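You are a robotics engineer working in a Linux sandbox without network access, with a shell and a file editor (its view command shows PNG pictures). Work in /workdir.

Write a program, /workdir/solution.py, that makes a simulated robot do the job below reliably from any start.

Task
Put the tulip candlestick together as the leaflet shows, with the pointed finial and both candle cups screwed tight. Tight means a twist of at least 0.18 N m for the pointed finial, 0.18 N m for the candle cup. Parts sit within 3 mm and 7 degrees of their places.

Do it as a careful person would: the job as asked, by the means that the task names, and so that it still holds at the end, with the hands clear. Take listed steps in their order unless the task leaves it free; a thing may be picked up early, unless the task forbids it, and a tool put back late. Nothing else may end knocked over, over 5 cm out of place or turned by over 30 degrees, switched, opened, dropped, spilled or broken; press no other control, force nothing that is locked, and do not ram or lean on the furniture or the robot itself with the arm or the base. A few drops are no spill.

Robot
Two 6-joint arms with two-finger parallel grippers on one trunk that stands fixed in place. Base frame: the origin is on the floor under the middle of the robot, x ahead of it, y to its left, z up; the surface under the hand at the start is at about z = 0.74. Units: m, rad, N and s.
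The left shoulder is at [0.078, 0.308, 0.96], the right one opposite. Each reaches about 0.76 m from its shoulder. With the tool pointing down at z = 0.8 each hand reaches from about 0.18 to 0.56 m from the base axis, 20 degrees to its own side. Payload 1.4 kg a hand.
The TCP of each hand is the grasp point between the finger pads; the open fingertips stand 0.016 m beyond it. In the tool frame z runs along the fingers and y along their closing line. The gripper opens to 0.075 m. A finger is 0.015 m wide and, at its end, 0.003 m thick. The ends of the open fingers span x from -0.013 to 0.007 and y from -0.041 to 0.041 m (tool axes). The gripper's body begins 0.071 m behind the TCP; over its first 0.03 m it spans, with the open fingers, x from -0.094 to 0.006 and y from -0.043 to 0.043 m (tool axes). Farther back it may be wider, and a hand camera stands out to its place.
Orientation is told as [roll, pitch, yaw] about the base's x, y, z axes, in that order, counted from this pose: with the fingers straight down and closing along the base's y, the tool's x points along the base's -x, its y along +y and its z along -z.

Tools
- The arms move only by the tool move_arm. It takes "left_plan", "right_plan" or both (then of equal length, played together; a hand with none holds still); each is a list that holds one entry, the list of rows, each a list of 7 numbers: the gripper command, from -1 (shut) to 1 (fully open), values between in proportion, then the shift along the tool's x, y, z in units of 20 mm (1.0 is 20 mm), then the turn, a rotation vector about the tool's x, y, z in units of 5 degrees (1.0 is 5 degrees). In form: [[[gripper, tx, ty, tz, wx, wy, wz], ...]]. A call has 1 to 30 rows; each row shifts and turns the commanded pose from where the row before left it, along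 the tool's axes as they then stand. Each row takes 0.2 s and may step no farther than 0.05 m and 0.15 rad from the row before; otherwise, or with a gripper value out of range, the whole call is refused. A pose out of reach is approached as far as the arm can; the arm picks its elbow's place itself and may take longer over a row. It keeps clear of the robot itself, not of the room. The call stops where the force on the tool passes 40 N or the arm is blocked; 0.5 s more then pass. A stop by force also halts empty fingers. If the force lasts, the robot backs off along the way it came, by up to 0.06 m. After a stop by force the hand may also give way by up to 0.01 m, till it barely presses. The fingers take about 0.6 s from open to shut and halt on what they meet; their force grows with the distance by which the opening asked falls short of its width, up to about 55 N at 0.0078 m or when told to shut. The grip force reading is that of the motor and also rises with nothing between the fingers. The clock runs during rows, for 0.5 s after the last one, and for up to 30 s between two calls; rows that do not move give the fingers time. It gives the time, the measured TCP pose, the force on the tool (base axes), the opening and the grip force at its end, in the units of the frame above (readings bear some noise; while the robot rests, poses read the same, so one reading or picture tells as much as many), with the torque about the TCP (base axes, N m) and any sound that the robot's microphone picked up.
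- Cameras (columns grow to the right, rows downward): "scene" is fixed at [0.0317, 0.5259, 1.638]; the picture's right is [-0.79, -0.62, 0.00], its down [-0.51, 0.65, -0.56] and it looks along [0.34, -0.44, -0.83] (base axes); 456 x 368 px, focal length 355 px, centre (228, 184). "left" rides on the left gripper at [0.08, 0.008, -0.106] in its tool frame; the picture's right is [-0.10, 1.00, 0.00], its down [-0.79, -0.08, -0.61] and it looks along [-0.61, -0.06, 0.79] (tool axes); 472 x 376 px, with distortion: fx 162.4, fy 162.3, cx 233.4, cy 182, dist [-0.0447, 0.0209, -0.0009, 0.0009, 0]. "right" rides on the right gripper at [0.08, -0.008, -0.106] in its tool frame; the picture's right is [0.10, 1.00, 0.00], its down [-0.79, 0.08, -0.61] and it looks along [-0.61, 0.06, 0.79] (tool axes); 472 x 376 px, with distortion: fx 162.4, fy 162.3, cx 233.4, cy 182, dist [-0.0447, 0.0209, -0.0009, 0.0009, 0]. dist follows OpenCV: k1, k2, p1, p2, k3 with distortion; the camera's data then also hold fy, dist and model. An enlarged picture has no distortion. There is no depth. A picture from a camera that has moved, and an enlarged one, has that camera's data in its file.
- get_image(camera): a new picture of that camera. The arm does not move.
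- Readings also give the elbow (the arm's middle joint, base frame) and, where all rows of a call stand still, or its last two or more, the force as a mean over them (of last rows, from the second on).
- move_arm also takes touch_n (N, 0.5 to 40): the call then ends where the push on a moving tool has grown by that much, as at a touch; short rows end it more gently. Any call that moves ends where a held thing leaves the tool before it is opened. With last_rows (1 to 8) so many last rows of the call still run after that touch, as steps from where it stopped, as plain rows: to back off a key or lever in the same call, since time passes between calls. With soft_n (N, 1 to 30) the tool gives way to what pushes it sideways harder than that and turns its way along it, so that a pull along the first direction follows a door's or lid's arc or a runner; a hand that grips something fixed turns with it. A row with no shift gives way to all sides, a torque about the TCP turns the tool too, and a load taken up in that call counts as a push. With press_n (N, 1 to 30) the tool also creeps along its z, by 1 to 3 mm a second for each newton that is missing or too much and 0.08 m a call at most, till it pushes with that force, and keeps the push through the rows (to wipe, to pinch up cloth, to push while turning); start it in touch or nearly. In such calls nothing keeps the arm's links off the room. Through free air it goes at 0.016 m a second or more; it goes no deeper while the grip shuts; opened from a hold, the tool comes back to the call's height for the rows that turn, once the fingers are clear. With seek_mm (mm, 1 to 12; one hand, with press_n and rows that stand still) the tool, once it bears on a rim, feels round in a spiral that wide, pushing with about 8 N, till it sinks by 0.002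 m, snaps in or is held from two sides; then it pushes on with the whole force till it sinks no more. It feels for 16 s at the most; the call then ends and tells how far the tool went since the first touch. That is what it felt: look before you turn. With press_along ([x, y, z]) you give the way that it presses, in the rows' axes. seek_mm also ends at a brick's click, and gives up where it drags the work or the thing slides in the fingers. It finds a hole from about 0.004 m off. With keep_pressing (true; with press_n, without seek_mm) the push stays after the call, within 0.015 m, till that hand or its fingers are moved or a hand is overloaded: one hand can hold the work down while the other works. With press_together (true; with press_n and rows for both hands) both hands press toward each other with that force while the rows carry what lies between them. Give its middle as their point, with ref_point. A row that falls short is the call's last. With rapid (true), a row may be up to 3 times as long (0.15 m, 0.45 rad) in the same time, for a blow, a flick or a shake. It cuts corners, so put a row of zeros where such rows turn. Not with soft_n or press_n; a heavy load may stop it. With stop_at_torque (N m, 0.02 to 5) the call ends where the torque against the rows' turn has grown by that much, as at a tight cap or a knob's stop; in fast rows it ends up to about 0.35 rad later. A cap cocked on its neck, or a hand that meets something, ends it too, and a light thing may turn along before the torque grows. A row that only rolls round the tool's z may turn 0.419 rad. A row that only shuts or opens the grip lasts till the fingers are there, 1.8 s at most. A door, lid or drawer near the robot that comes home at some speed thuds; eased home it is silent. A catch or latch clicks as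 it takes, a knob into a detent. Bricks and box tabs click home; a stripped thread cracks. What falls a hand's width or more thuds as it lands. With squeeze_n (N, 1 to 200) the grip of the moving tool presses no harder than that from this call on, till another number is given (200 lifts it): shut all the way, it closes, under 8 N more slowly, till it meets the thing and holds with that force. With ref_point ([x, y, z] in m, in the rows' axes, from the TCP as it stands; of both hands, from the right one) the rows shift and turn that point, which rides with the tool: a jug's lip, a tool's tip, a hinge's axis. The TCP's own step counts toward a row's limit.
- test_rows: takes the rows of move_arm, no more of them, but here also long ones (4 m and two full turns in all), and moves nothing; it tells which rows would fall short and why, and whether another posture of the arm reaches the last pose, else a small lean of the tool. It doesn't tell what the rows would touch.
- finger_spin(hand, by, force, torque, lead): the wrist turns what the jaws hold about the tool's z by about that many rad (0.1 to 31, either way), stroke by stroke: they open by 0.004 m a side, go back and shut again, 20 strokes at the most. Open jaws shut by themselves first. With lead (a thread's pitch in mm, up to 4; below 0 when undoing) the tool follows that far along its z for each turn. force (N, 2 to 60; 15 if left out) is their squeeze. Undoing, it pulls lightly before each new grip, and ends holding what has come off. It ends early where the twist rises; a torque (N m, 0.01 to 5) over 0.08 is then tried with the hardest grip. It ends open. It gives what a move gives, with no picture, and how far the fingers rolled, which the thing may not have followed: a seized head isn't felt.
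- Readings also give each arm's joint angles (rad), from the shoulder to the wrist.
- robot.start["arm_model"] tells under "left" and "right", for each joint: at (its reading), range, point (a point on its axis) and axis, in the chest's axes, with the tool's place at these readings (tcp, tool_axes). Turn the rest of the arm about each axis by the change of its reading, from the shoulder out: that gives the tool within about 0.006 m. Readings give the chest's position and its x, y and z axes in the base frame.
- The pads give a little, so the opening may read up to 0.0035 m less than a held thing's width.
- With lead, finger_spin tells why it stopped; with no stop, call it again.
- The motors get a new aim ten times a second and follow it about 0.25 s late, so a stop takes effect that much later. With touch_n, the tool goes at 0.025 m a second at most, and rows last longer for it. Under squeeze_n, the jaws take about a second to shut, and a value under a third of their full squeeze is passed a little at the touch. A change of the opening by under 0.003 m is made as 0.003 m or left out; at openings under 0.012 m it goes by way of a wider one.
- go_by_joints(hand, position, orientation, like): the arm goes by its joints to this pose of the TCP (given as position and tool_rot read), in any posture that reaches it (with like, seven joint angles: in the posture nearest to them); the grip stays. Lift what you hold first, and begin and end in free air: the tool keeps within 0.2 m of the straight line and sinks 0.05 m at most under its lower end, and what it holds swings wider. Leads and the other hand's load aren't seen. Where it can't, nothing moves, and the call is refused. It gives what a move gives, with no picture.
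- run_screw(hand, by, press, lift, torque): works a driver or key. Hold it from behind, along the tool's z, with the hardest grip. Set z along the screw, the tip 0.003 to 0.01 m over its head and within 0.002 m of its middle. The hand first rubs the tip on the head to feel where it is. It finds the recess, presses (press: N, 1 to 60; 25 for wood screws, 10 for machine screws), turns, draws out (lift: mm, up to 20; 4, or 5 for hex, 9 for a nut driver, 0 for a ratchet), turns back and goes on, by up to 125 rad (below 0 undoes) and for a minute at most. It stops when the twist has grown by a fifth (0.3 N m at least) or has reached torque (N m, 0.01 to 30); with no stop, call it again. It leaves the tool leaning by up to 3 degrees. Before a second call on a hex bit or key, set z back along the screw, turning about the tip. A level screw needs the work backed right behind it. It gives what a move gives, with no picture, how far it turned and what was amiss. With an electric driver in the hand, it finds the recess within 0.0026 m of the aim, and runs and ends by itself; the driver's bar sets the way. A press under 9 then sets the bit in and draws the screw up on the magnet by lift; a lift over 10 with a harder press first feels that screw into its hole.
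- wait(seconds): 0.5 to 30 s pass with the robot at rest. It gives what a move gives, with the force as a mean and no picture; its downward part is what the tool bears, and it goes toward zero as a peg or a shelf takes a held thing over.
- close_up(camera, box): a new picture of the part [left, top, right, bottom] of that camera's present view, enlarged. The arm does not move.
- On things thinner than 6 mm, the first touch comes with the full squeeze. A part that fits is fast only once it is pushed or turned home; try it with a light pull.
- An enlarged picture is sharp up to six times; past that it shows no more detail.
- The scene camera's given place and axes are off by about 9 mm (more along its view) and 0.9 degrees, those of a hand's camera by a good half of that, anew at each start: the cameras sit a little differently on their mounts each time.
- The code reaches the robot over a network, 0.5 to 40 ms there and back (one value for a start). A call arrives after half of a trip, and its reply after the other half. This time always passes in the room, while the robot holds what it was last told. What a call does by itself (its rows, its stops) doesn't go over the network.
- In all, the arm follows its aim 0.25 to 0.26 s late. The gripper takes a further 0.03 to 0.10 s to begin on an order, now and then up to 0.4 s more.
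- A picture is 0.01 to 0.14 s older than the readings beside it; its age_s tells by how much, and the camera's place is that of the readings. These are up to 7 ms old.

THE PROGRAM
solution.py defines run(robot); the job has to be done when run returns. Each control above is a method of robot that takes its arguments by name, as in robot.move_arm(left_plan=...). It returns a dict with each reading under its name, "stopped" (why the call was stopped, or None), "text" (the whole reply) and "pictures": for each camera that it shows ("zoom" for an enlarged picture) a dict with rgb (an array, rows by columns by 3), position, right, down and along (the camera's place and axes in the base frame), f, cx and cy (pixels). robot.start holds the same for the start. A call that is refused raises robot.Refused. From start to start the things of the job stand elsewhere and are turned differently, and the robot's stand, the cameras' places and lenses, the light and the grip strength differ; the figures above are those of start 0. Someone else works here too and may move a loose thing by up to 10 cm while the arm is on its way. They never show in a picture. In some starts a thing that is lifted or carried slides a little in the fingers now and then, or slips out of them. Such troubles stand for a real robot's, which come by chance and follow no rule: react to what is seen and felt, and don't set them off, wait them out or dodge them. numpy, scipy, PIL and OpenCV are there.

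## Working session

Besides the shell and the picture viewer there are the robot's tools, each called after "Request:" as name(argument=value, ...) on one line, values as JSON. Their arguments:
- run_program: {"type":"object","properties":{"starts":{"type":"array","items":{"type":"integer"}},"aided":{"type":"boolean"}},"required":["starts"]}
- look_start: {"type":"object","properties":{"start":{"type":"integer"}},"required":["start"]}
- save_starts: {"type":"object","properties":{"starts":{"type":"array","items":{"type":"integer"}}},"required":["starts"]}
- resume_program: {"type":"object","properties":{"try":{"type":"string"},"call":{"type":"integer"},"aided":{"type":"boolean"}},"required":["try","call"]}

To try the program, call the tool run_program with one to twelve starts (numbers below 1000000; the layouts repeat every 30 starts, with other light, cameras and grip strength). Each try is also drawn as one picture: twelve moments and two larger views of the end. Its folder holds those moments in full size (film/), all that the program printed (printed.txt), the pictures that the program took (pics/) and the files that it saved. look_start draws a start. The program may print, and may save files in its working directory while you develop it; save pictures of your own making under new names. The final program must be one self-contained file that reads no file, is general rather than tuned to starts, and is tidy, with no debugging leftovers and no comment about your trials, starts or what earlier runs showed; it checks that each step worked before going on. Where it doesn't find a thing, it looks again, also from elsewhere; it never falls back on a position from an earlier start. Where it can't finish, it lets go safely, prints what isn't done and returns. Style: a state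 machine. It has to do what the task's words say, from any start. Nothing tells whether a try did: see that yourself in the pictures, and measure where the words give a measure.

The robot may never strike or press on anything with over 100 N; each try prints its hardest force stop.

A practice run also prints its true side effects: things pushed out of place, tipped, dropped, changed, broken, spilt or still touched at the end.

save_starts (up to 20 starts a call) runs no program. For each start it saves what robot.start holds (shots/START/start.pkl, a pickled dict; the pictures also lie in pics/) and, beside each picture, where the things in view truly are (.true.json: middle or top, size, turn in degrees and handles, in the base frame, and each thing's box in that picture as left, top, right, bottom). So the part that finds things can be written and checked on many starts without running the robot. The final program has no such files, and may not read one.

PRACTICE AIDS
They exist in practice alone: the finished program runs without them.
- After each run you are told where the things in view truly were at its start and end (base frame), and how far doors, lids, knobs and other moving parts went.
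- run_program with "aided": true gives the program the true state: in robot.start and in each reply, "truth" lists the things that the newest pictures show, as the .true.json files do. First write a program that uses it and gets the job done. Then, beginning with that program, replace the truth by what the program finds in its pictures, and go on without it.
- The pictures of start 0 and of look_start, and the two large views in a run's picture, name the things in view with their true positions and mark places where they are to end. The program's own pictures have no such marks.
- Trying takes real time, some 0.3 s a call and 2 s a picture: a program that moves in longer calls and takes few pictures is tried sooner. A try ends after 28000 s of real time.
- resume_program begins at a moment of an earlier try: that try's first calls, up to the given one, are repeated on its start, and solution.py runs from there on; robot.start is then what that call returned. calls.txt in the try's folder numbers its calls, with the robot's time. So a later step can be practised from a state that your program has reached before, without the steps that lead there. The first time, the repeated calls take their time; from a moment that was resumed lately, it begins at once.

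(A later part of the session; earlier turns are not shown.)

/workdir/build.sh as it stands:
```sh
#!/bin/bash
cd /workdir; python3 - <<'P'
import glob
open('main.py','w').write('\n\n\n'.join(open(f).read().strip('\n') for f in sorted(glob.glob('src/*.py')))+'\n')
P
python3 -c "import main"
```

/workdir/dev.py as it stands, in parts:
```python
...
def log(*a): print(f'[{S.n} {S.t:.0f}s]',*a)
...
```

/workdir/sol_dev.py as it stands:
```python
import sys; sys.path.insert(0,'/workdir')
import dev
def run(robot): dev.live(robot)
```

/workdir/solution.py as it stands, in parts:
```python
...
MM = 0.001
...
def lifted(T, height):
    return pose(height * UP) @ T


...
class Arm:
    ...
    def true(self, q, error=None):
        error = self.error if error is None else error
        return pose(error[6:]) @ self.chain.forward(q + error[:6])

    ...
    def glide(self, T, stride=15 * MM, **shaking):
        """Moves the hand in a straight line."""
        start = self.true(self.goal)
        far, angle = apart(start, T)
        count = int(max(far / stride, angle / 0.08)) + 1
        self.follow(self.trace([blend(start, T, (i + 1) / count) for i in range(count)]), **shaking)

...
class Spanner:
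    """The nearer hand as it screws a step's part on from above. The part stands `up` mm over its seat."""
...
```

```bash
cd /workdir; for f in runs/054*/log.txt; do echo -n "${f:9:7} "; grep -A2 RISE $f | grep -E 'RISE|drift' | sed -E 's/^\[[^]]*\] +//; s/ lag.*//; s/ lead \[[^]]*\]//' | tr '\n' ' '; echo; done | cut -c1-200; ls runs/054_start86/st | grep screw; grep -c DROPPED runs/054*/log.txt | cut -d: -f2 | tr '\n' ' '
```

```text
start72 RISE finial 11 drift [ 1.1 -1.3  1. ] [-1.2  0.5 13.5] RISE candle cup 18 drift [ 0.1 -2.9  1.3] [-1.2  2.7 19.1] 
start81 RISE finial 14 drift [1.7 0.7 1.4] [-1.5 -0.  16.1] RISE candle cup 12 drift [ 0.9 -0.6  1.1] [-1.1  0.6 12.6] 
start82 RISE finial 19 drift [-0.9 -2.4  2.5] [ 0.9  1.8 20.7] RISE candle cup 17 drift [2.1 0.5 3.2] [-1.5 -0.  16.9] 
start83 RISE finial 20 drift [1.  0.7 2.2] [-0.9 -0.3 20.7] RISE candle cup 9 drift [2.  0.  0.7] [-1.8 -0.4 10.9] 
start84 RISE finial 12 drift [ 1.6 -1.8  1.1] [-1.9  1.5 13.6] RISE candle cup 13 drift [ 3.6 -0.2  1.6] [-3.8 -0.1 12.5] 
start85 RISE finial 13 drift [ 0.1 -0.6  0. ] [ 0.6 -0.1 16.3] RISE candle cup 10 drift [1.9 1.3 1. ] [-2.4  0.6  9.1] 
start86 RISE finial 15 drift [0.9 0.8 1.4] [-0.4 -0.8 15.2] RISE candle cup 22 drift [0.5 0.5 2.3] [-0.2 -0.2 19.2] 
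start87 RISE finial 11 drift [ 0.8 -1.   1.5] [-1.2  0.  13.2] RISE candle cup 18 drift [ 0.9 -1.3  2.1] [-0.5  1.1 16.9] 
0542_screw.pkl
0888_screw.pkl
1031_screw.pkl
2 2 2 2 2 2 2 2 
```

```bash
cd /workdir; cat > rise2.py <<'P'
RISEN={}; _oldroll=Spanner.roll
def roll(sp,end,stride,rise=0,**k):
    key=sp.step
    if 'stop_at_torque' in k and key not in RISEN:
        RISEN[key]=1; rise=[24,30,18][len(RISEN)-1]; log('RISE',sp.kind.name,rise)
        a=sp.arm; a.glide(lifted(a.true(a.goal),rise*MM))
    return _oldroll(sp,end,stride,rise,**k)
Spanner.roll=roll
P
echo '{"patience":12,"real":9000,"script":"rise2.py","until":8}' > conf.json; cp sol_dev.py solution.py; echo /workdir/runs/054_start86/st/0542_screw.pkl > resume.txt; sed -n 541,543p runs/054_start86/calls.txt; grep -c . runs/054_start86/calls.txt
```

```text
541 403.9 s get_image
542 403.9 s close_up
543 404.5 s test_rows
1365
```

Request:
resume_program(try="054_start86", call=542, aided=true)

```text
start 86: the program ran to its end; ended at 1184 s after 738 calls; force stops 0; side effects: none; picture: runs/055_start86/film.png
truly, at the start (base frame, m): candlestick foot middle [0.595, 0.036, 0.8], turned -110.0 degrees; red glass ball middle [0.36, 0.421, 0.767], turned -97.0 degrees; brass collar middle [0.35, 0.343, 0.758], turned -97.0 degrees; candlestick arm middle [0.452, 0.232, 0.764], turned -7.0 degrees; drip dish middle [0.548, 0.398, 0.754], turned -97.0 degrees; short candle middle [0.427, -0.253, 0.778], turned -92.0 degrees; tulip shade middle [0.532, -0.256, 0.792], turned -92.0 degrees; drip dish middle [0.568, 0.311, 0.754], turned -97.0 degrees; short candle middle [0.424, -0.365, 0.778], turned -92.0 degrees; tulip shade middle [0.529, -0.368, 0.792], turned -92.0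 degrees; pointed finial middle [0.434, 0.332, 0.768], turned -97.0 degrees; candle cup middle [0.337, -0.251, 0.766], turned -92.0 degrees; candle cup middle [0.334, -0.362, 0.766], turned -92.0 degrees; right candlestick tray middle [0.445, -0.309, 0.747], turned -92.0 degrees; left candlestick tray middle [0.463, 0.32, 0.747], turned -97.0 degrees
truly, at the end (base frame, m): candlestick foot middle [0.341, 0.02, 0.8], turned -85.0 degrees; red glass ball middle [0.342, 0.02, 0.789], turned -163.0 degrees; brass collar middle [0.342, 0.021, 0.822], turned -152.0 degrees; candlestick arm middle [0.342, 0.021, 0.852], turned -85.0 degrees; drip dish middle [0.349, -0.064, 0.856], turned -179.0 degrees; short candle middle [0.427, -0.253, 0.778], turned -92.0 degrees; tulip shade middle [0.532, -0.256, 0.792], turned -92.0 degrees; drip dish middle [0.335, 0.106, 0.856], turned -134.0 degrees; short candle middle [0.424, -0.365, 0.778], turned -92.0 degrees; tulip shade middle [0.529, -0.368, 0.792], turned -92.0 degrees; pointed finial middle [0.341, 0.02, 0.87], turned 97.0 degrees; candle cup middle [0.349, -0.064, 0.876], turned -174.0 degrees; candle cup middle [0.335, 0.105, 0.876], turned -137.0 degrees; right candlestick tray middle [0.445, -0.309, 0.747], turned -92.0 degrees; left candlestick tray middle [0.463, 0.32, 0.747], turned -97.0 degrees; yellow t-shirt middle [0.501, -0.609, 0.773], its own corners (two of the hem, then the upper outer ends) [[0.437, -0.604, 0.741], [0.475, -0.614, 0.741], [0.526, -0.702, 0.741], [0.451, -0.53, 0.741]], the middle of its top edge [0.598, -0.625, 0.741], 22% lying open
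Setback: the finial has come off its stud
Setback: the candle cup has come off its stud
Setback: the candle cup has come off its stud
Not done: candle, candle, shade, shade.
[1280 1184s] END real 974 tests 52
```

```bash
cd /workdir; cp main.py solution.py; f=runs/055_start86/log.txt; grep -A14 RISE $f | grep -vE 'creep|watch|roll|^Setback|settle' | sed -E 's/ lag.*//; s/ dp .* true/ true/; s/ foot.*//' | cut -c1-130 | head -40
```

```text
[560 420s] RISE finial 24
[562 425s]    drift [-1.6  1.8  3.6] lead [ 0.4 -0.2 10.8] [ 2.  -1.9  6.9]
[562 425s] SETBACK the finial has come off its stud [('finial', [340, 23, 893], 1)]
[562 425s] == recover finial real 18
[567 433s] == put_down finial real 25
[582 452s] == recover finial real 44
[588 458s] == review finial real 48
[599 467s]   review 12 sup 0.45 n 2620 [350.5  21.6 738.4] yaw 95.2
[599 467s]   review 7 sup 0.42 n 1132 [351.6  22.  832.2] yaw 95.2
[599 467s] == next_step finial real 57
--
[964 832s] RISE candle cup 30
[966 838s]    drift [ 2.1 -1.7  2.5] lead [ 6.2 -2.9  5.4] [ 4.2 -0.9  2.7]
[966 838s] SETBACK the candle cup has come off its stud [('cup', [337, -251, 766], 0), ('cup', [329, 106, 908], 1)]
[966 838s] == recover candle cup real 495
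[968 841s] == place candle cup real 499
[979 850s]   meas [-11.   -2.   38.7] lean1.0 sup 0.50/0.49 true[-11.6  -2.7  38. ] tilt0
[987 856s]   meas [ 0.4  1.5 21. ] lean0.6 sup 0.48/0.47 true[ 0.4  1.3 21. ] tilt1
[997 863s]   meas [-0.1 -0.2  4. ] lean0.5 sup 0.48/0.47 true[ 0.4 -0.7  4. ] tilt0
[999 866s] == check candle cup real 531
--
[1152 1031s] RISE candle cup 18
[1154 1036s]    drift [-0.3 -0.1  1.4] lead [-2.   0.6  7.6] [-1.7  0.8  6.1]
[1154 1036s] SETBACK the candle cup has come off its stud [('cup', [352, -67, 891], 2), ('cup', [335, 105, 876], 0)]
[1154 1036s] == recover candle cup real 751
[1156 1040s] == place candle cup real 754
[1166 1048s]   meas [ 5.7 -4.2 36.3] lean1.8 sup 0.47/0.45 true[ 4.6 -4.3 37. ] tilt2
[1173 1052s]   meas [-2.  -0.4 20.3] lean0.6 sup 0.45/0.45 true[-2.4 -0.3 20. ] tilt0
[1184 1062s]   meas [ 0.1 -0.2  3.7] lean0.4 sup 0.45/0.44 true[-0.4 -0.3  4. ] tilt0
[1186 1064s] == check candle cup real 789
```

```bash
cd /workdir; ./build.sh; cp main.py solution.py; cmp solution.py tmp/solution_v7.py && echo v7; awk 'length>120' solution.py | wc -l; python3 -m pyflakes solution.py 2>&1 | head -5; grep -nE "open\(|pickle|truth|start [0-9]|trial|debug" solution.py; grep -n 'print(' solution.py
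```

```text
v7
0
python3.13: No module named pyflakes
1694:        print(f'Setback: {trouble}')
1708:        print(f'Not done: {left}.' if left else 'The candlestick is complete.')
```

Request:
run_program(starts=[1068,1069,1070,1071,1072,1073,1074,1075,1076,1077,1078,1079])

```text
start 1068: the program ran to its end; ended at 1242 s after 1316 calls; force stops 0; side effects: none; picture: runs/056_start1068/film.png
truly, at the start (base frame, m): candlestick foot middle [0.586, 0.051, 0.8], turned -116.0 degrees; red glass ball middle [0.376, 0.482, 0.767], turned -89.0 degrees; brass collar middle [0.378, 0.403, 0.758], turned -89.0 degrees; candlestick arm middle [0.496, 0.309, 0.764], turned 1.0 degrees; drip dish middle [0.566, 0.487, 0.754], turned -89.0 degrees; short candle middle [0.428, -0.229, 0.778], turned -89.0 degrees; tulip shade middle [0.533, -0.228, 0.792], turned -89.0 degrees; drip dish middle [0.598, 0.404, 0.754], turned -89.0 degrees; short candle middle [0.429, -0.341, 0.778], turned -89.0 degrees; tulip shade middle [0.534, -0.34, 0.792], turned -89.0 degrees; pointed finial middle [0.463, 0.406, 0.768], turned -89.0 degrees; candle cup middle [0.338, -0.23, 0.766], turned -89.0 degrees; candle cup middle [0.339, -0.342, 0.766], turned -89.0 degrees; left candlestick tray middle [0.493, 0.397, 0.747], turned -89.0 degrees; yellow t-shirt middle [0.501, -0.559, 0.773], its own corners (two of the hem, then the upper outer ends) [[0.437, -0.554, 0.741], [0.475, -0.564, 0.741], [0.526, -0.652, 0.741], [0.451, -0.48, 0.741]], the middle of its top edge [0.598, -0.575, 0.741], 22% lying open; right candlestick tray middle [0.449, -0.285, 0.747], turned -89.0 degrees
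truly, at the end (base frame, m): candlestick foot middle [0.347, 0.02, 0.8], turned -101.0 degrees; red glass ball middle [0.348, 0.019, 0.789], turned -164.0 degrees; brass collar middle [0.347, 0.02, 0.822], turned -153.0 degrees; candlestick arm middle [0.347, 0.019, 0.852], turned -101.0 degrees; drip dish middle [0.331, -0.064, 0.856], turned 178.0 degrees; tulip shade middle [0.365, 0.103, 0.921], turned -47.0 degrees; drip dish middle [0.365, 0.102, 0.856], turned -135.0 degrees; tulip shade middle [0.331, -0.065, 0.921], turned -42.0 degrees; pointed finial middle [0.347, 0.02, 0.87], turned -163.0 degrees; candle cup middle [0.364, 0.103, 0.876], turned -61.0 degrees; candle cup middle [0.331, -0.064, 0.876], turned -42.0 degrees; right candlestick tray middle [0.449, -0.285, 0.747], turned -89.0 degrees; left candlestick tray middle [0.493, 0.397, 0.747], turned -89.0 degrees; yellow t-shirt middle [0.501, -0.559, 0.773], its own corners (two of the hem, then the upper outer ends) [[0.437, -0.554, 0.741], [0.475, -0.564, 0.741], [0.526, -0.652, 0.741], [0.451, -0.48, 0.741]], the middle of its top edge [0.598, -0.575, 0.741], 22% lying open
The candlestick is complete.

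start 1069: the program ran to its end; ended at 1140 s after 1249 calls; force stops 0; side effects: none; picture: runs/056_start1069/film.png
truly, at the start (base frame, m): candlestick foot middle [0.532, 0.08, 0.8], turned -95.0 degrees; red glass ball middle [0.339, 0.429, 0.767], turned -80.0 degrees; brass collar middle [0.352, 0.351, 0.758], turned -80.0 degrees; candlestick arm middle [0.482, 0.274, 0.764], turned 10.0 degrees; drip dish middle [0.526, 0.46, 0.754], turned -80.0 degrees; short candle middle [0.467, -0.204, 0.778], turned -90.0 degrees; tulip shade middle [0.572, -0.205, 0.792], turned -90.0 degrees; drip dish middle [0.57, 0.383, 0.754], turned -80.0 degrees; short candle middle [0.467, -0.316, 0.778], turned -90.0 degrees; tulip shade middle [0.572, -0.316, 0.792], turned -90.0 degrees; pointed finial middle [0.436, 0.365, 0.768], turned -80.0 degrees; candle cup middle [0.377, -0.203, 0.766], turned -90.0 degrees; candle cup middle [0.377, -0.315, 0.766], turned -90.0 degrees; left candlestick tray middle [0.467, 0.361, 0.747], turned -80.0 degrees; yellow t-shirt middle [0.501, -0.559, 0.773], its own corners (two of the hem, then the upper outer ends) [[0.437, -0.554, 0.741], [0.475, -0.564, 0.741], [0.526, -0.652, 0.741], [0.451, -0.48, 0.741]], the middle of its top edge [0.598, -0.575, 0.741], 22% lying open; right candlestick tray middle [0.487, -0.26, 0.747], turned -90.0 degrees
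truly, at the end (base frame, m): candlestick foot middle [0.348, 0.02, 0.8], turned -88.0 degrees; red glass ball middle [0.349, 0.02, 0.789], turned -150.0 degrees; brass collar middle [0.348, 0.02, 0.822], turned -135.0 degrees; candlestick arm middle [0.349, 0.02, 0.852], turned -88.0 degrees; drip dish middle [0.351, -0.066, 0.856], turned 169.0 degrees; short candle middle [0.351, -0.065, 0.907], turned -62.0 degrees; tulip shade middle [0.352, -0.065, 0.921], turned -60.0 degrees; drip dish middle [0.346, 0.105, 0.856], turned -124.0 degrees; short candle middle [0.346, 0.105, 0.907], turned -34.0 degrees; tulip shade middle [0.347, 0.105, 0.921], turned -33.0 degrees; pointed finial middle [0.348, 0.02, 0.87], turned -149.0 degrees; candle cup middle [0.351, -0.065, 0.876], turned -76.0 degrees; candle cup middle [0.346, 0.105, 0.876], turned -41.0 degrees; right candlestick tray middle [0.487, -0.26, 0.747], turned -90.0 degrees; left candlestick tray middle [0.467, 0.361, 0.747], turned -80.0 degrees; yellow t-shirt middle [0.501, -0.559, 0.773], its own corners (two of the hem, then the upper outer ends) [[0.437, -0.554, 0.741], [0.475, -0.564, 0.741], [0.526, -0.652, 0.741], [0.451, -0.48, 0.741]], the middle of its top edge [0.598, -0.575, 0.741], 22% lying open
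The candlestick is complete.

start 1070: the program ran to its end; ended at 1236 s after 1381 calls; force stops 0; side effects: none; picture: runs/056_start1070/film.png
truly, at the start (base frame, m): candlestick foot middle [0.586, 0.052, 0.8], turned -109.0 degrees; red glass ball middle [0.367, 0.457, 0.767], turned -99.0 degrees; brass collar middle [0.355, 0.379, 0.758], turned -99.0 degrees; candlestick arm middle [0.454, 0.265, 0.764], turned -9.0 degrees; drip dish middle [0.555, 0.428, 0.754], turned -99.0 degrees; short candle middle [0.434, -0.212, 0.778], turned -88.0 degrees; tulip shade middle [0.539, -0.209, 0.792], turned -88.0 degrees; drip dish middle [0.572, 0.341, 0.754], turned -99.0 degrees; short candle middle [0.437, -0.324, 0.778], turned -88.0 degrees; tulip shade middle [0.542, -0.321, 0.792], turned -88.0 degrees; pointed finial middle [0.439, 0.366, 0.768], turned -99.0 degrees; candle cup middle [0.344, -0.215, 0.766], turned -88.0 degrees; candle cup middle [0.347, -0.326, 0.766], turned -88.0 degrees; right candlestick tray middle [0.455, -0.267, 0.747], turned -88.0 degrees; left candlestick tray middle [0.467, 0.352, 0.747], turned -99.0 degrees; yellow t-shirt middle [0.502, -0.559, 0.773], its own corners (two of the hem, then the upper outer ends) [[0.437, -0.554, 0.741], [0.475, -0.563, 0.741], [0.526, -0.652, 0.741], [0.452, -0.48, 0.741]], the middle of its top edge [0.598, -0.575, 0.741], 22% lying open
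truly, at the end (base frame, m): candlestick foot middle [0.349, 0.015, 0.8], turned -84.0 degrees; red glass ball middle [0.349, 0.015, 0.789], turned -177.0 degrees; brass collar middle [0.349, 0.014, 0.822], turned -161.0 degrees; candlestick arm middle [0.349, 0.014, 0.852], turned -84.0 degrees; drip dish middle [0.358, -0.07, 0.856], turned 151.0 degrees; tulip shade middle [0.34, 0.099, 0.921], turned -46.0 degrees; drip dish middle [0.339, 0.098, 0.856], turned -141.0 degrees; tulip shade middle [0.359, -0.07, 0.921], turned -48.0 degrees; pointed finial middle [0.349, 0.015, 0.87], turned -172.0 degrees; candle cup middle [0.339, 0.099, 0.876], turned -60.0 degrees; candle cup middle [0.359, -0.07, 0.876], turned -55.0 degrees; right candlestick tray middle [0.455, -0.267, 0.747], turned -88.0 degrees; left candlestick tray middle [0.467, 0.352, 0.747], turned -99.0 degrees; yellow t-shirt middle [0.502, -0.559, 0.773], its own corners (two of the hem, then the upper outer ends) [[0.437, -0.554, 0.741], [0.475, -0.563, 0.741], [0.526, -0.652, 0.741], [0.452, -0.48, 0.741]], the middle of its top edge [0.598, -0.575, 0.741], 22% lying open
Setback: the left arm was stopped: stopped in row 5 (left hand): the held thing left the tool; the commanded pose is now the measured one
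Setback: the drip dish is not where it was
The candlestick is complete.

start 1071: the program ran to its end; ended at 1199 s after 1327 calls; force stops 0; side effects: none; picture: runs/056_start1071/film.png
truly, at the start (base frame, m): candlestick foot middle [0.573, 0.047, 0.8], turned -82.0 degrees; red glass ball middle [0.372, 0.433, 0.767], turned -81.0 degrees; brass collar middle [0.384, 0.354, 0.758], turned -81.0 degrees; candlestick arm middle [0.513, 0.276, 0.764], turned 9.0 degrees; drip dish middle [0.56, 0.462, 0.754], turned -81.0 degrees; short candle middle [0.433, -0.202, 0.778], turned -90.0 degrees; tulip shade middle [0.538, -0.203, 0.792], turned -90.0 degrees; drip dish middle [0.602, 0.384, 0.754], turned -81.0 degrees; short candle middle [0.432, -0.314, 0.778], turned -90.0 degrees; tulip shade middle [0.537, -0.314, 0.792], turned -90.0 degrees; pointed finial middle [0.468, 0.367, 0.768], turned -81.0 degrees; candle cup middle [0.343, -0.202, 0.766], turned -90.0 degrees; candle cup middle [0.342, -0.313, 0.766], turned -90.0 degrees; right candlestick tray middle [0.453, -0.258, 0.747], turned -90.0 degrees; left candlestick tray middle [0.499, 0.363, 0.747], turned -81.0 degrees; yellow t-shirt middle [0.501, -0.559, 0.773], its own corners (two of the hem, then the upper outer ends) [[0.437, -0.554, 0.741], [0.475, -0.564, 0.741], [0.526, -0.652, 0.741], [0.451, -0.48, 0.741]], the middle of its top edge [0.598, -0.575, 0.741], 22% lying open
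truly, at the end (base frame, m): candlestick foot middle [0.337, 0.014, 0.8], turned -95.0 degrees; red glass ball middle [0.337, 0.014, 0.789], turned -154.0 degrees; brass collar middle [0.337, 0.014, 0.822], turned -140.0 degrees; candlestick arm middle [0.337, 0.014, 0.852], turned -96.0 degrees; drip dish middle [0.328, -0.071, 0.856], turned -159.0 degrees; tulip shade middle [0.346, 0.099, 0.921], turned -51.0 degrees; drip dish middle [0.346, 0.098, 0.856], turned -140.0 degrees; tulip shade middle [0.328, -0.071, 0.921], turned -48.0 degrees; pointed finial middle [0.337, 0.014, 0.87], turned -157.0 degrees; candle cup middle [0.345, 0.099, 0.876], turned -65.0 degrees; candle cup middle [0.328, -0.07, 0.876], turned -54.0 degrees; right candlestick tray middle [0.453, -0.258, 0.747], turned -90.0 degrees; left candlestick tray middle [0.499, 0.363, 0.747], turned -81.0 degrees; yellow t-shirt middle [0.501, -0.559, 0.773], its own corners (two of the hem, then the upper outer ends) [[0.437, -0.554, 0.741], [0.475, -0.564, 0.741], [0.526, -0.652, 0.741], [0.451, -0.48, 0.741]], the middle of its top edge [0.598, -0.575, 0.741], 22% lying open
Setback: the left arm was stopped: stopped in row 5 (left hand): the held thing left the tool; the commanded pose is now the measured one
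Setback: the drip dish is not where it was
The candlestick is complete.

start 1072: the program ran to its end; ended at 1180 s after 1298 calls; force stops 0; side effects: none; picture: runs/056_start1072/film.png
truly, at the start (base frame, m): candlestick foot middle [0.537, 0.059, 0.8], turned -113.0 degrees; red glass ball middle [0.291, 0.43, 0.767], turned -81.0 degrees; brass collar middle [0.303, 0.352, 0.758], turned -81.0 degrees; candlestick arm middle [0.432, 0.273, 0.764], turned 9.0 degrees; drip dish middle [0.479, 0.459, 0.754], turned -81.0 degrees; short candle middle [0.384, -0.222, 0.778], turned -86.0 degrees; tulip shade middle [0.489, -0.214, 0.792], turned -86.0 degrees; drip dish middle [0.521, 0.381, 0.754], turned -81.0 degrees; short candle middle [0.393, -0.333, 0.778], turned -86.0 degrees; tulip shade middle [0.498, -0.325, 0.792], turned -86.0 degrees; pointed finial middle [0.387, 0.365, 0.768], turned -81.0 degrees; candle cup middle [0.294, -0.229, 0.766], turned -86.0 degrees; candle cup middle [0.303, -0.34, 0.766], turned -86.0 degrees; right candlestick tray middle [0.408, -0.276, 0.747], turned -86.0 degrees; left candlestick tray middle [0.418, 0.36, 0.747], turned -81.0 degrees; yellow t-shirt middle [0.451, -0.559, 0.773], its own corners (two of the hem, then the upper outer ends) [[0.387, -0.554, 0.741], [0.425, -0.564, 0.741], [0.476, -0.652, 0.741], [0.401, -0.48, 0.741]], the middle of its top edge [0.548, -0.575, 0.741], 22% lying open
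truly, at the end (base frame, m): candlestick foot middle [0.349, 0.015, 0.8], turned -93.0 degrees; red glass ball middle [0.349, 0.014, 0.789], turned -154.0 degrees; brass collar middle [0.35, 0.014, 0.822], turned -142.0 degrees; candlestick arm middle [0.349, 0.014, 0.852], turned -93.0 degrees; drip dish middle [0.344, -0.071, 0.856], turned 162.0 degrees; tulip shade middle [0.354, 0.1, 0.921], turned -45.0 degrees; drip dish middle [0.353, 0.099, 0.856], turned -127.0 degrees; tulip shade middle [0.344, -0.071, 0.921], turned -43.0 degrees; pointed finial middle [0.349, 0.015, 0.87], turned -152.0 degrees; candle cup middle [0.353, 0.099, 0.876], turned 54.0 degrees; candle cup middle [0.345, -0.071, 0.876], turned -46.0 degrees; right candlestick tray middle [0.408, -0.276, 0.747], turned -86.0 degrees; left candlestick tray middle [0.418, 0.36, 0.747], turned -81.0 degrees; yellow t-shirt middle [0.451, -0.559, 0.773], its own corners (two of the hem, then the upper outer ends) [[0.387, -0.554, 0.741], [0.425, -0.564, 0.741], [0.476, -0.652, 0.741], [0.401, -0.48, 0.741]], the middle of its top edge [0.548, -0.575, 0.741], 22% lying open
Setback: the ball is not where it was
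The candlestick is complete.

start 1073: the program ran to its end; ended at 1181 s after 1292 calls; force stops 0; side effects: none; picture: runs/056_start1073/film.png
truly, at the start (base frame, m): candlestick foot middle [0.548, 0.064, 0.8], turned -85.0 degrees; red glass ball middle [0.348, 0.479, 0.767], turned -89.0 degrees; brass collar middle [0.35, 0.4, 0.758], turned -89.0 degrees; candlestick arm middle [0.467, 0.305, 0.764], turned 1.0 degrees; drip dish middle [0.538, 0.483, 0.754], turned -89.0 degrees; short candle middle [0.445, -0.214, 0.778], turned -84.0 degrees; tulip shade middle [0.549, -0.203, 0.792], turned -84.0 degrees; drip dish middle [0.57, 0.4, 0.754], turned -89.0 degrees; short candle middle [0.456, -0.325, 0.778], turned -84.0 degrees; tulip shade middle [0.561, -0.314, 0.792], turned -84.0 degrees; pointed finial middle [0.435, 0.402, 0.768], turned -89.0 degrees; candle cup middle [0.355, -0.223, 0.766], turned -84.0 degrees; candle cup middle [0.367, -0.334, 0.766], turned -84.0 degrees; left candlestick tray middle [0.465, 0.393, 0.747], turned -89.0 degrees; right candlestick tray middle [0.47, -0.267, 0.747], turned -84.0 degrees
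truly, at the end (base frame, m): candlestick foot middle [0.351, 0.017, 0.8], turned -95.0 degrees; red glass ball middle [0.352, 0.017, 0.789], turned -168.0 degrees; brass collar middle [0.352, 0.017, 0.822], turned -154.0 degrees; candlestick arm middle [0.352, 0.017, 0.852], turned -95.0 degrees; drip dish middle [0.345, -0.068, 0.856], turned 175.0 degrees; tulip shade middle [0.359, 0.103, 0.921], turned -49.0 degrees; drip dish middle [0.359, 0.101, 0.856], turned -137.0 degrees; short candle middle [0.345, -0.068, 0.907], turned -40.0 degrees; tulip shade middle [0.345, -0.069, 0.921], turned -42.0 degrees; pointed finial middle [0.351, 0.017, 0.87], turned -165.0 degrees; candle cup middle [0.359, 0.102, 0.876], turned -56.0 degrees; candle cup middle [0.345, -0.068, 0.876], turned -48.0 degrees; right candlestick tray middle [0.47, -0.267, 0.747], turned -84.0 degrees; left candlestick tray middle [0.465, 0.393, 0.747], turned -89.0 degrees; yellow t-shirt middle [0.501, -0.559, 0.773], its own corners (two of the hem, then the upper outer ends) [[0.437, -0.554, 0.741], [0.475, -0.564, 0.741], [0.526, -0.652, 0.741], [0.451, -0.48, 0.741]], the middle of its top edge [0.598, -0.575, 0.741], 22% lying open
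The candlestick is complete.

start 1074: the program ran to its end; ended at 1230 s after 1349 calls; force stops 0; side effects: none; picture: runs/056_start1074/film.png
truly, at the start (base frame, m): candlestick foot middle [0.53, 0.02, 0.8], turned -122.0 degrees; red glass ball middle [0.324, 0.421, 0.767], turned -92.0 degrees; brass collar middle [0.321, 0.342, 0.758], turned -92.0 degrees; candlestick arm middle [0.432, 0.24, 0.764], turned -2.0 degrees; drip dish middle [0.514, 0.413, 0.754], turned -92.0 degrees; short candle middle [0.408, -0.26, 0.778], turned -92.0 degrees; tulip shade middle [0.513, -0.264, 0.792], turned -92.0 degrees; drip dish middle [0.541, 0.328, 0.754], turned -92.0 degrees; short candle middle [0.404, -0.372, 0.778], turned -92.0 degrees; tulip shade middle [0.509, -0.375, 0.792], turned -92.0 degrees; pointed finial middle [0.406, 0.338, 0.768], turned -92.0 degrees; candle cup middle [0.318, -0.257, 0.766], turned -92.0 degrees; candle cup middle [0.314, -0.368, 0.766], turned -92.0 degrees; right candlestick tray middle [0.426, -0.316, 0.747], turned -92.0 degrees; left candlestick tray middle [0.436, 0.328, 0.747], turned -92.0 degrees; yellow t-shirt middle [0.451, -0.609, 0.773], its own corners (two of the hem, then the upper outer ends) [[0.387, -0.604, 0.741], [0.425, -0.614, 0.741], [0.476, -0.702, 0.741], [0.401, -0.53, 0.741]], the middle of its top edge [0.548, -0.625, 0.741], 22% lying open
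truly, at the end (base frame, m): candlestick foot middle [0.362, 0.02, 0.8], turned -103.0 degrees; red glass ball middle [0.362, 0.02, 0.789], turned -160.0 degrees; brass collar middle [0.361, 0.021, 0.822], turned -149.0 degrees; candlestick arm middle [0.362, 0.02, 0.852], turned -103.0 degrees; drip dish middle [0.342, -0.063, 0.856], turned 178.0 degrees; tulip shade middle [0.342, -0.062, 0.921], turned -54.0 degrees; drip dish middle [0.382, 0.103, 0.856], turned -137.0 degrees; tulip shade middle [0.382, 0.103, 0.921], turned -30.0 degrees; pointed finial middle [0.362, 0.02, 0.87], turned -156.0 degrees; candle cup middle [0.342, -0.062, 0.876], turned -70.0 degrees; candle cup middle [0.382, 0.103, 0.876], turned 85.0 degrees; right candlestick tray middle [0.426, -0.316, 0.747], turned -92.0 degrees; left candlestick tray middle [0.436, 0.328, 0.747], turned -92.0 degrees; yellow t-shirt middle [0.451, -0.609, 0.773], its own corners (two of the hem, then the upper outer ends) [[0.387, -0.604, 0.741], [0.425, -0.614, 0.741], [0.476, -0.702, 0.741], [0.401, -0.53, 0.741]], the middle of its top edge [0.548, -0.625, 0.741], 22% lying open
Setback: the drip dish is not where it was
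Setback: the right arm cannot reach that far
The candlestick is complete.

start 1075: the program ran to its end; ended at 1236 s after 1319 calls; force stops 0; side effects: none; picture: runs/056_start1075/film.png
truly, at the start (base frame, m): candlestick foot middle [0.556, 0.083, 0.8], turned -94.0 degrees; red glass ball middle [0.36, 0.476, 0.767], turned -84.0 degrees; brass collar middle [0.369, 0.398, 0.758], turned -84.0 degrees; candlestick arm middle [0.494, 0.313, 0.764], turned 6.0 degrees; drip dish middle [0.549, 0.497, 0.754], turned -84.0 degrees; short candle middle [0.431, -0.225, 0.778], turned -90.0 degrees; tulip shade middle [0.536, -0.225, 0.792], turned -90.0 degrees; drip dish middle [0.588, 0.418, 0.754], turned -84.0 degrees; short candle middle [0.431, -0.337, 0.778], turned -90.0 degrees; tulip shade middle [0.536, -0.336, 0.792], turned -90.0 degrees; pointed finial middle [0.453, 0.407, 0.768], turned -84.0 degrees; candle cup middle [0.341, -0.225, 0.766], turned -90.0 degrees; candle cup middle [0.341, -0.337, 0.766], turned -90.0 degrees; right candlestick tray middle [0.451, -0.281, 0.747], turned -90.0 degrees; left candlestick tray middle [0.484, 0.401, 0.747], turned -84.0 degrees; yellow t-shirt middle [0.501, -0.559, 0.773], its own corners (two of the hem, then the upper outer ends) [[0.437, -0.554, 0.741], [0.475, -0.564, 0.741], [0.526, -0.652, 0.741], [0.451, -0.48, 0.741]], the middle of its top edge [0.598, -0.575, 0.741], 22% lying open
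truly, at the end (base frame, m): candlestick foot middle [0.348, 0.018, 0.8], turned -90.0 degrees; red glass ball middle [0.349, 0.018, 0.789], turned -160.0 degrees; brass collar middle [0.349, 0.018, 0.822], turned -153.0 degrees; candlestick arm middle [0.349, 0.017, 0.852], turned -90.0 degrees; drip dish middle [0.349, -0.068, 0.856], turned -157.0 degrees; tulip shade middle [0.349, 0.103, 0.921], turned -46.0 degrees; drip dish middle [0.349, 0.102, 0.856], turned -132.0 degrees; tulip shade middle [0.349, -0.067, 0.921], turned -46.0 degrees; pointed finial middle [0.348, 0.018, 0.87], turned -160.0 degrees; candle cup middle [0.348, 0.102, 0.876], turned -62.0 degrees; candle cup middle [0.349, -0.068, 0.876], turned -53.0 degrees; right candlestick tray middle [0.451, -0.281, 0.747], turned -90.0 degrees; left candlestick tray middle [0.484, 0.401, 0.747], turned -84.0 degrees; yellow t-shirt middle [0.501, -0.559, 0.773], its own corners (two of the hem, then the upper outer ends) [[0.437, -0.554, 0.741], [0.475, -0.564, 0.741], [0.526, -0.652, 0.741], [0.451, -0.48, 0.741]], the middle of its top edge [0.598, -0.575, 0.741], 22% lying open
Setback: the right arm was stopped: stopped in row 5 (right hand): the held thing left the tool; the commanded pose is now the measured one
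The candlestick is complete.

start 1076: the program ran to its end; ended at 1161 s after 1268 calls; force stops 0; side effects: none; picture: runs/056_start1076/film.png
truly, at the start (base frame, m): candlestick foot middle [0.595, 0.036, 0.8], turned -110.0 degrees; red glass ball middle [0.36, 0.421, 0.767], turned -97.0 degrees; brass collar middle [0.35, 0.343, 0.758], turned -97.0 degrees; candlestick arm middle [0.452, 0.232, 0.764], turned -7.0 degrees; drip dish middle [0.548, 0.398, 0.754], turned -97.0 degrees; short candle middle [0.427, -0.253, 0.778], turned -92.0 degrees; tulip shade middle [0.532, -0.256, 0.792], turned -92.0 degrees; drip dish middle [0.568, 0.311, 0.754], turned -97.0 degrees; short candle middle [0.424, -0.365, 0.778], turned -92.0 degrees; tulip shade middle [0.529, -0.368, 0.792], turned -92.0 degrees; pointed finial middle [0.434, 0.332, 0.768], turned -97.0 degrees; candle cup middle [0.337, -0.251, 0.766], turned -92.0 degrees; candle cup middle [0.334, -0.362, 0.766], turned -92.0 degrees; left candlestick tray middle [0.463, 0.32, 0.747], turned -97.0 degrees; yellow t-shirt middle [0.501, -0.609, 0.773], its own corners (two of the hem, then the upper outer ends) [[0.437, -0.604, 0.741], [0.475, -0.614, 0.741], [0.526, -0.702, 0.741], [0.451, -0.53, 0.741]], the middle of its top edge [0.598, -0.625, 0.741], 22% lying open; right candlestick tray middle [0.445, -0.309, 0.747], turned -92.0 degrees
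truly, at the end (base frame, m): candlestick foot middle [0.338, 0.021, 0.8], turned -82.0 degrees; red glass ball middle [0.339, 0.021, 0.789], turned -164.0 degrees; brass collar middle [0.339, 0.021, 0.822], turned -152.0 degrees; candlestick arm middle [0.338, 0.021, 0.852], turned -82.0 degrees; drip dish middle [0.349, -0.064, 0.856], turned -139.0 degrees; tulip shade middle [0.35, -0.063, 0.921], turned -58.0 degrees; drip dish middle [0.327, 0.104, 0.856], turned -136.0 degrees; tulip shade middle [0.328, 0.105, 0.921], turned -29.0 degrees; pointed finial middle [0.338, 0.021, 0.87], turned -161.0 degrees; candle cup middle [0.35, -0.064, 0.876], turned -77.0 degrees; candle cup middle [0.327, 0.105, 0.876], turned -33.0 degrees; right candlestick tray middle [0.445, -0.309, 0.747], turned -92.0 degrees; left candlestick tray middle [0.463, 0.32, 0.747], turned -97.0 degrees; yellow t-shirt middle [0.501, -0.609, 0.773], its own corners (two of the hem, then the upper outer ends) [[0.437, -0.604, 0.741], [0.475, -0.614, 0.741], [0.526, -0.702, 0.741], [0.451, -0.53, 0.741]], the middle of its top edge [0.598, -0.625, 0.741], 22% lying open
The candlestick is complete.

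start 1077: the program ran to its end; ended at 1145 s after 1277 calls; force stops 0; side effects: none; picture: runs/056_start1077/film.png
truly, at the start (base frame, m): candlestick foot middle [0.574, 0.077, 0.8], turned -77.0 degrees; red glass ball middle [0.398, 0.455, 0.767], turned -99.0 degrees; brass collar middle [0.385, 0.377, 0.758], turned -99.0 degrees; candlestick arm middle [0.484, 0.262, 0.764], turned -9.0 degrees; drip dish middle [0.585, 0.425, 0.754], turned -99.0 degrees; short candle middle [0.447, -0.204, 0.778], turned -97.0 degrees; tulip shade middle [0.551, -0.217, 0.792], turned -97.0 degrees; drip dish middle [0.602, 0.338, 0.754], turned -99.0 degrees; short candle middle [0.433, -0.315, 0.778], turned -97.0 degrees; tulip shade middle [0.537, -0.328, 0.792], turned -97.0 degrees; pointed finial middle [0.469, 0.363, 0.768], turned -99.0 degrees; candle cup middle [0.358, -0.192, 0.766], turned -97.0 degrees; candle cup middle [0.344, -0.303, 0.766], turned -97.0 degrees; right candlestick tray middle [0.46, -0.262, 0.747], turned -97.0 degrees; left candlestick tray middle [0.497, 0.35, 0.747], turned -99.0 degrees; yellow t-shirt middle [0.501, -0.559, 0.773], its own corners (two of the hem, then the upper outer ends) [[0.437, -0.554, 0.741], [0.475, -0.564, 0.741], [0.526, -0.652, 0.741], [0.451, -0.48, 0.741]], the middle of its top edge [0.598, -0.575, 0.741], 22% lying open
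truly, at the end (base frame, m): candlestick foot middle [0.348, 0.018, 0.8], turned -98.0 degrees; red glass ball middle [0.349, 0.018, 0.789], turned -170.0 degrees; brass collar middle [0.349, 0.018, 0.822], turned -156.0 degrees; candlestick arm middle [0.349, 0.019, 0.852], turned -98.0 degrees; drip dish middle [0.337, -0.066, 0.856], turned -164.0 degrees; short candle middle [0.337, -0.066, 0.907], turned -70.0 degrees; tulip shade middle [0.336, -0.065, 0.921], turned -66.0 degrees; drip dish middle [0.361, 0.102, 0.856], turned -138.0 degrees; short candle middle [0.36, 0.103, 0.907], turned -42.0 degrees; tulip shade middle [0.36, 0.103, 0.921], turned -41.0 degrees; pointed finial middle [0.348, 0.018, 0.87], turned -166.0 degrees; candle cup middle [0.337, -0.066, 0.876], turned -88.0 degrees; candle cup middle [0.36, 0.103, 0.876], turned -54.0 degrees; right candlestick tray middle [0.46, -0.262, 0.747], turned -97.0 degrees; left candlestick tray middle [0.497, 0.35, 0.747], turned -99.0 degrees; yellow t-shirt middle [0.501, -0.559, 0.773], its own corners (two of the hem, then the upper outer ends) [[0.437, -0.554, 0.741], [0.475, -0.564, 0.741], [0.526, -0.652, 0.741], [0.451, -0.48, 0.741]], the middle of its top edge [0.598, -0.575, 0.741], 22% lying open
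The candlestick is complete.

start 1078: the program ran to its end; ended at 1231 s after 1393 calls; force stops 0; side effects: none; picture: runs/056_start1078/film.png
truly, at the start (base frame, m): candlestick foot middle [0.51, 0.044, 0.8], turned -69.0 degrees; red glass ball middle [0.298, 0.457, 0.767], turned -86.0 degrees; brass collar middle [0.304, 0.379, 0.758], turned -86.0 degrees; candlestick arm middle [0.425, 0.289, 0.764], turned 4.0 degrees; drip dish middle [0.488, 0.471, 0.754], turned -86.0 degrees; short candle middle [0.418, -0.217, 0.778], turned -92.0 degrees; tulip shade middle [0.523, -0.221, 0.792], turned -92.0 degrees; drip dish middle [0.523, 0.39, 0.754], turned -86.0 degrees; short candle middle [0.414, -0.329, 0.778], turned -92.0 degrees; tulip shade middle [0.519, -0.333, 0.792], turned -92.0 degrees; pointed finial middle [0.388, 0.385, 0.768], turned -86.0 degrees; candle cup middle [0.328, -0.214, 0.766], turned -92.0 degrees; candle cup middle [0.324, -0.325, 0.766], turned -92.0 degrees; right candlestick tray middle [0.436, -0.274, 0.747], turned -92.0 degrees; left candlestick tray middle [0.419, 0.377, 0.747], turned -86.0 degrees; yellow t-shirt middle [0.451, -0.559, 0.773], its own corners (two of the hem, then the upper outer ends) [[0.387, -0.554, 0.741], [0.425, -0.564, 0.741], [0.476, -0.652, 0.741], [0.401, -0.48, 0.741]], the middle of its top edge [0.548, -0.575, 0.741], 22% lying open
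truly, at the end (base frame, m): candlestick foot middle [0.349, 0.017, 0.8], turned -80.0 degrees; red glass ball middle [0.35, 0.017, 0.789], turned -165.0 degrees; brass collar middle [0.349, 0.016, 0.822], turned -151.0 degrees; candlestick arm middle [0.35, 0.017, 0.852], turned -80.0 degrees; drip dish middle [0.364, -0.067, 0.856], turned 162.0 degrees; tulip shade middle [0.364, -0.067, 0.921], turned -65.0 degrees; drip dish middle [0.336, 0.101, 0.856], turned -135.0 degrees; tulip shade middle [0.336, 0.101, 0.921], turned -27.0 degrees; pointed finial middle [0.349, 0.017, 0.87], turned -159.0 degrees; candle cup middle [0.335, 0.1, 0.876], turned -63.0 degrees; candle cup middle [0.364, -0.067, 0.876], turned -64.0 degrees; right candlestick tray middle [0.436, -0.274, 0.747], turned -92.0 degrees; left candlestick tray middle [0.419, 0.377, 0.747], turned -86.0 degrees; yellow t-shirt middle [0.451, -0.559, 0.773], its own corners (two of the hem, then the upper outer ends) [[0.387, -0.554, 0.741], [0.425, -0.564, 0.741], [0.476, -0.652, 0.741], [0.401, -0.48, 0.741]], the middle of its top edge [0.548, -0.575, 0.741], 22% lying open
Setback: the candle cup is not where it was
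The candlestick is complete.

start 1079: the program ran to its end; ended at 1165 s after 1264 calls; force stops 0; side effects: none; picture: runs/056_start1079/film.png
truly, at the start (base frame, m): candlestick foot middle [0.509, 0.058, 0.8], turned -126.0 degrees; red glass ball middle [0.323, 0.479, 0.767], turned -99.0 degrees; brass collar middle [0.311, 0.401, 0.758], turned -99.0 degrees; candlestick arm middle [0.41, 0.287, 0.764], turned -9.0 degrees; drip dish middle [0.511, 0.45, 0.754], turned -99.0 degrees; short candle middle [0.401, -0.223, 0.778], turned -94.0 degrees; tulip shade middle [0.506, -0.231, 0.792], turned -94.0 degrees; drip dish middle [0.528, 0.363, 0.754], turned -99.0 degrees; short candle middle [0.393, -0.334, 0.778], turned -94.0 degrees; tulip shade middle [0.497, -0.342, 0.792], turned -94.0 degrees; pointed finial middle [0.395, 0.388, 0.768], turned -99.0 degrees; candle cup middle [0.311, -0.216, 0.766], turned -94.0 degrees; candle cup middle [0.303, -0.327, 0.766], turned -94.0 degrees; right candlestick tray middle [0.417, -0.28, 0.747], turned -94.0 degrees; left candlestick tray middle [0.423, 0.374, 0.747], turned -99.0 degrees; yellow t-shirt middle [0.451, -0.559, 0.773], its own corners (two of the hem, then the upper outer ends) [[0.387, -0.554, 0.741], [0.425, -0.564, 0.741], [0.476, -0.652, 0.741], [0.401, -0.48, 0.741]], the middle of its top edge [0.548, -0.575, 0.741], 22% lying open
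truly, at the end (base frame, m): candlestick foot middle [0.338, 0.019, 0.8], turned -104.0 degrees; red glass ball middle [0.338, 0.019, 0.789], turned -178.0 degrees; brass collar middle [0.338, 0.019, 0.822], turned -165.0 degrees; candlestick arm middle [0.338, 0.018, 0.852], turned -104.0 degrees; drip dish middle [0.318, -0.064, 0.856], turned 170.0 degrees; tulip shade middle [0.318, -0.064, 0.921], turned -59.0 degrees; drip dish middle [0.359, 0.101, 0.856], turned -140.0 degrees; tulip shade middle [0.359, 0.101, 0.921], turned -35.0 degrees; pointed finial middle [0.338, 0.019, 0.87], turned -173.0 degrees; candle cup middle [0.318, -0.064, 0.876], turned -78.0 degrees; candle cup middle [0.358, 0.101, 0.876], turned 72.0 degrees; right candlestick tray middle [0.417, -0.28, 0.747], turned -94.0 degrees; left candlestick tray middle [0.423, 0.374, 0.747], turned -99.0 degrees; yellow t-shirt middle [0.451, -0.559, 0.773], its own corners (two of the hem, then the upper outer ends) [[0.387, -0.554, 0.741], [0.425, -0.564, 0.741], [0.476, -0.652, 0.741], [0.401, -0.48, 0.741]], the middle of its top edge [0.548, -0.575, 0.741], 22% lying open
The candlestick is complete.
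```

```bash
cd /workdir && cmp main.py solution.py && echo same && wc -l solution.py && ls runs | tail -20 && ls runs/056_start1068
```

```text
same
1995 solution.py
054_start81
054_start82
054_start83
054_start84
054_start85
054_start86
054_start87
055_start86
056_start1068
056_start1069
056_start1070
056_start1071
056_start1072
056_start1073
056_start1074
056_start1075
056_start1076
056_start1077
056_start1078
056_start1079
calls.txt
film
film.png
pics
printed.txt
solution.py
```

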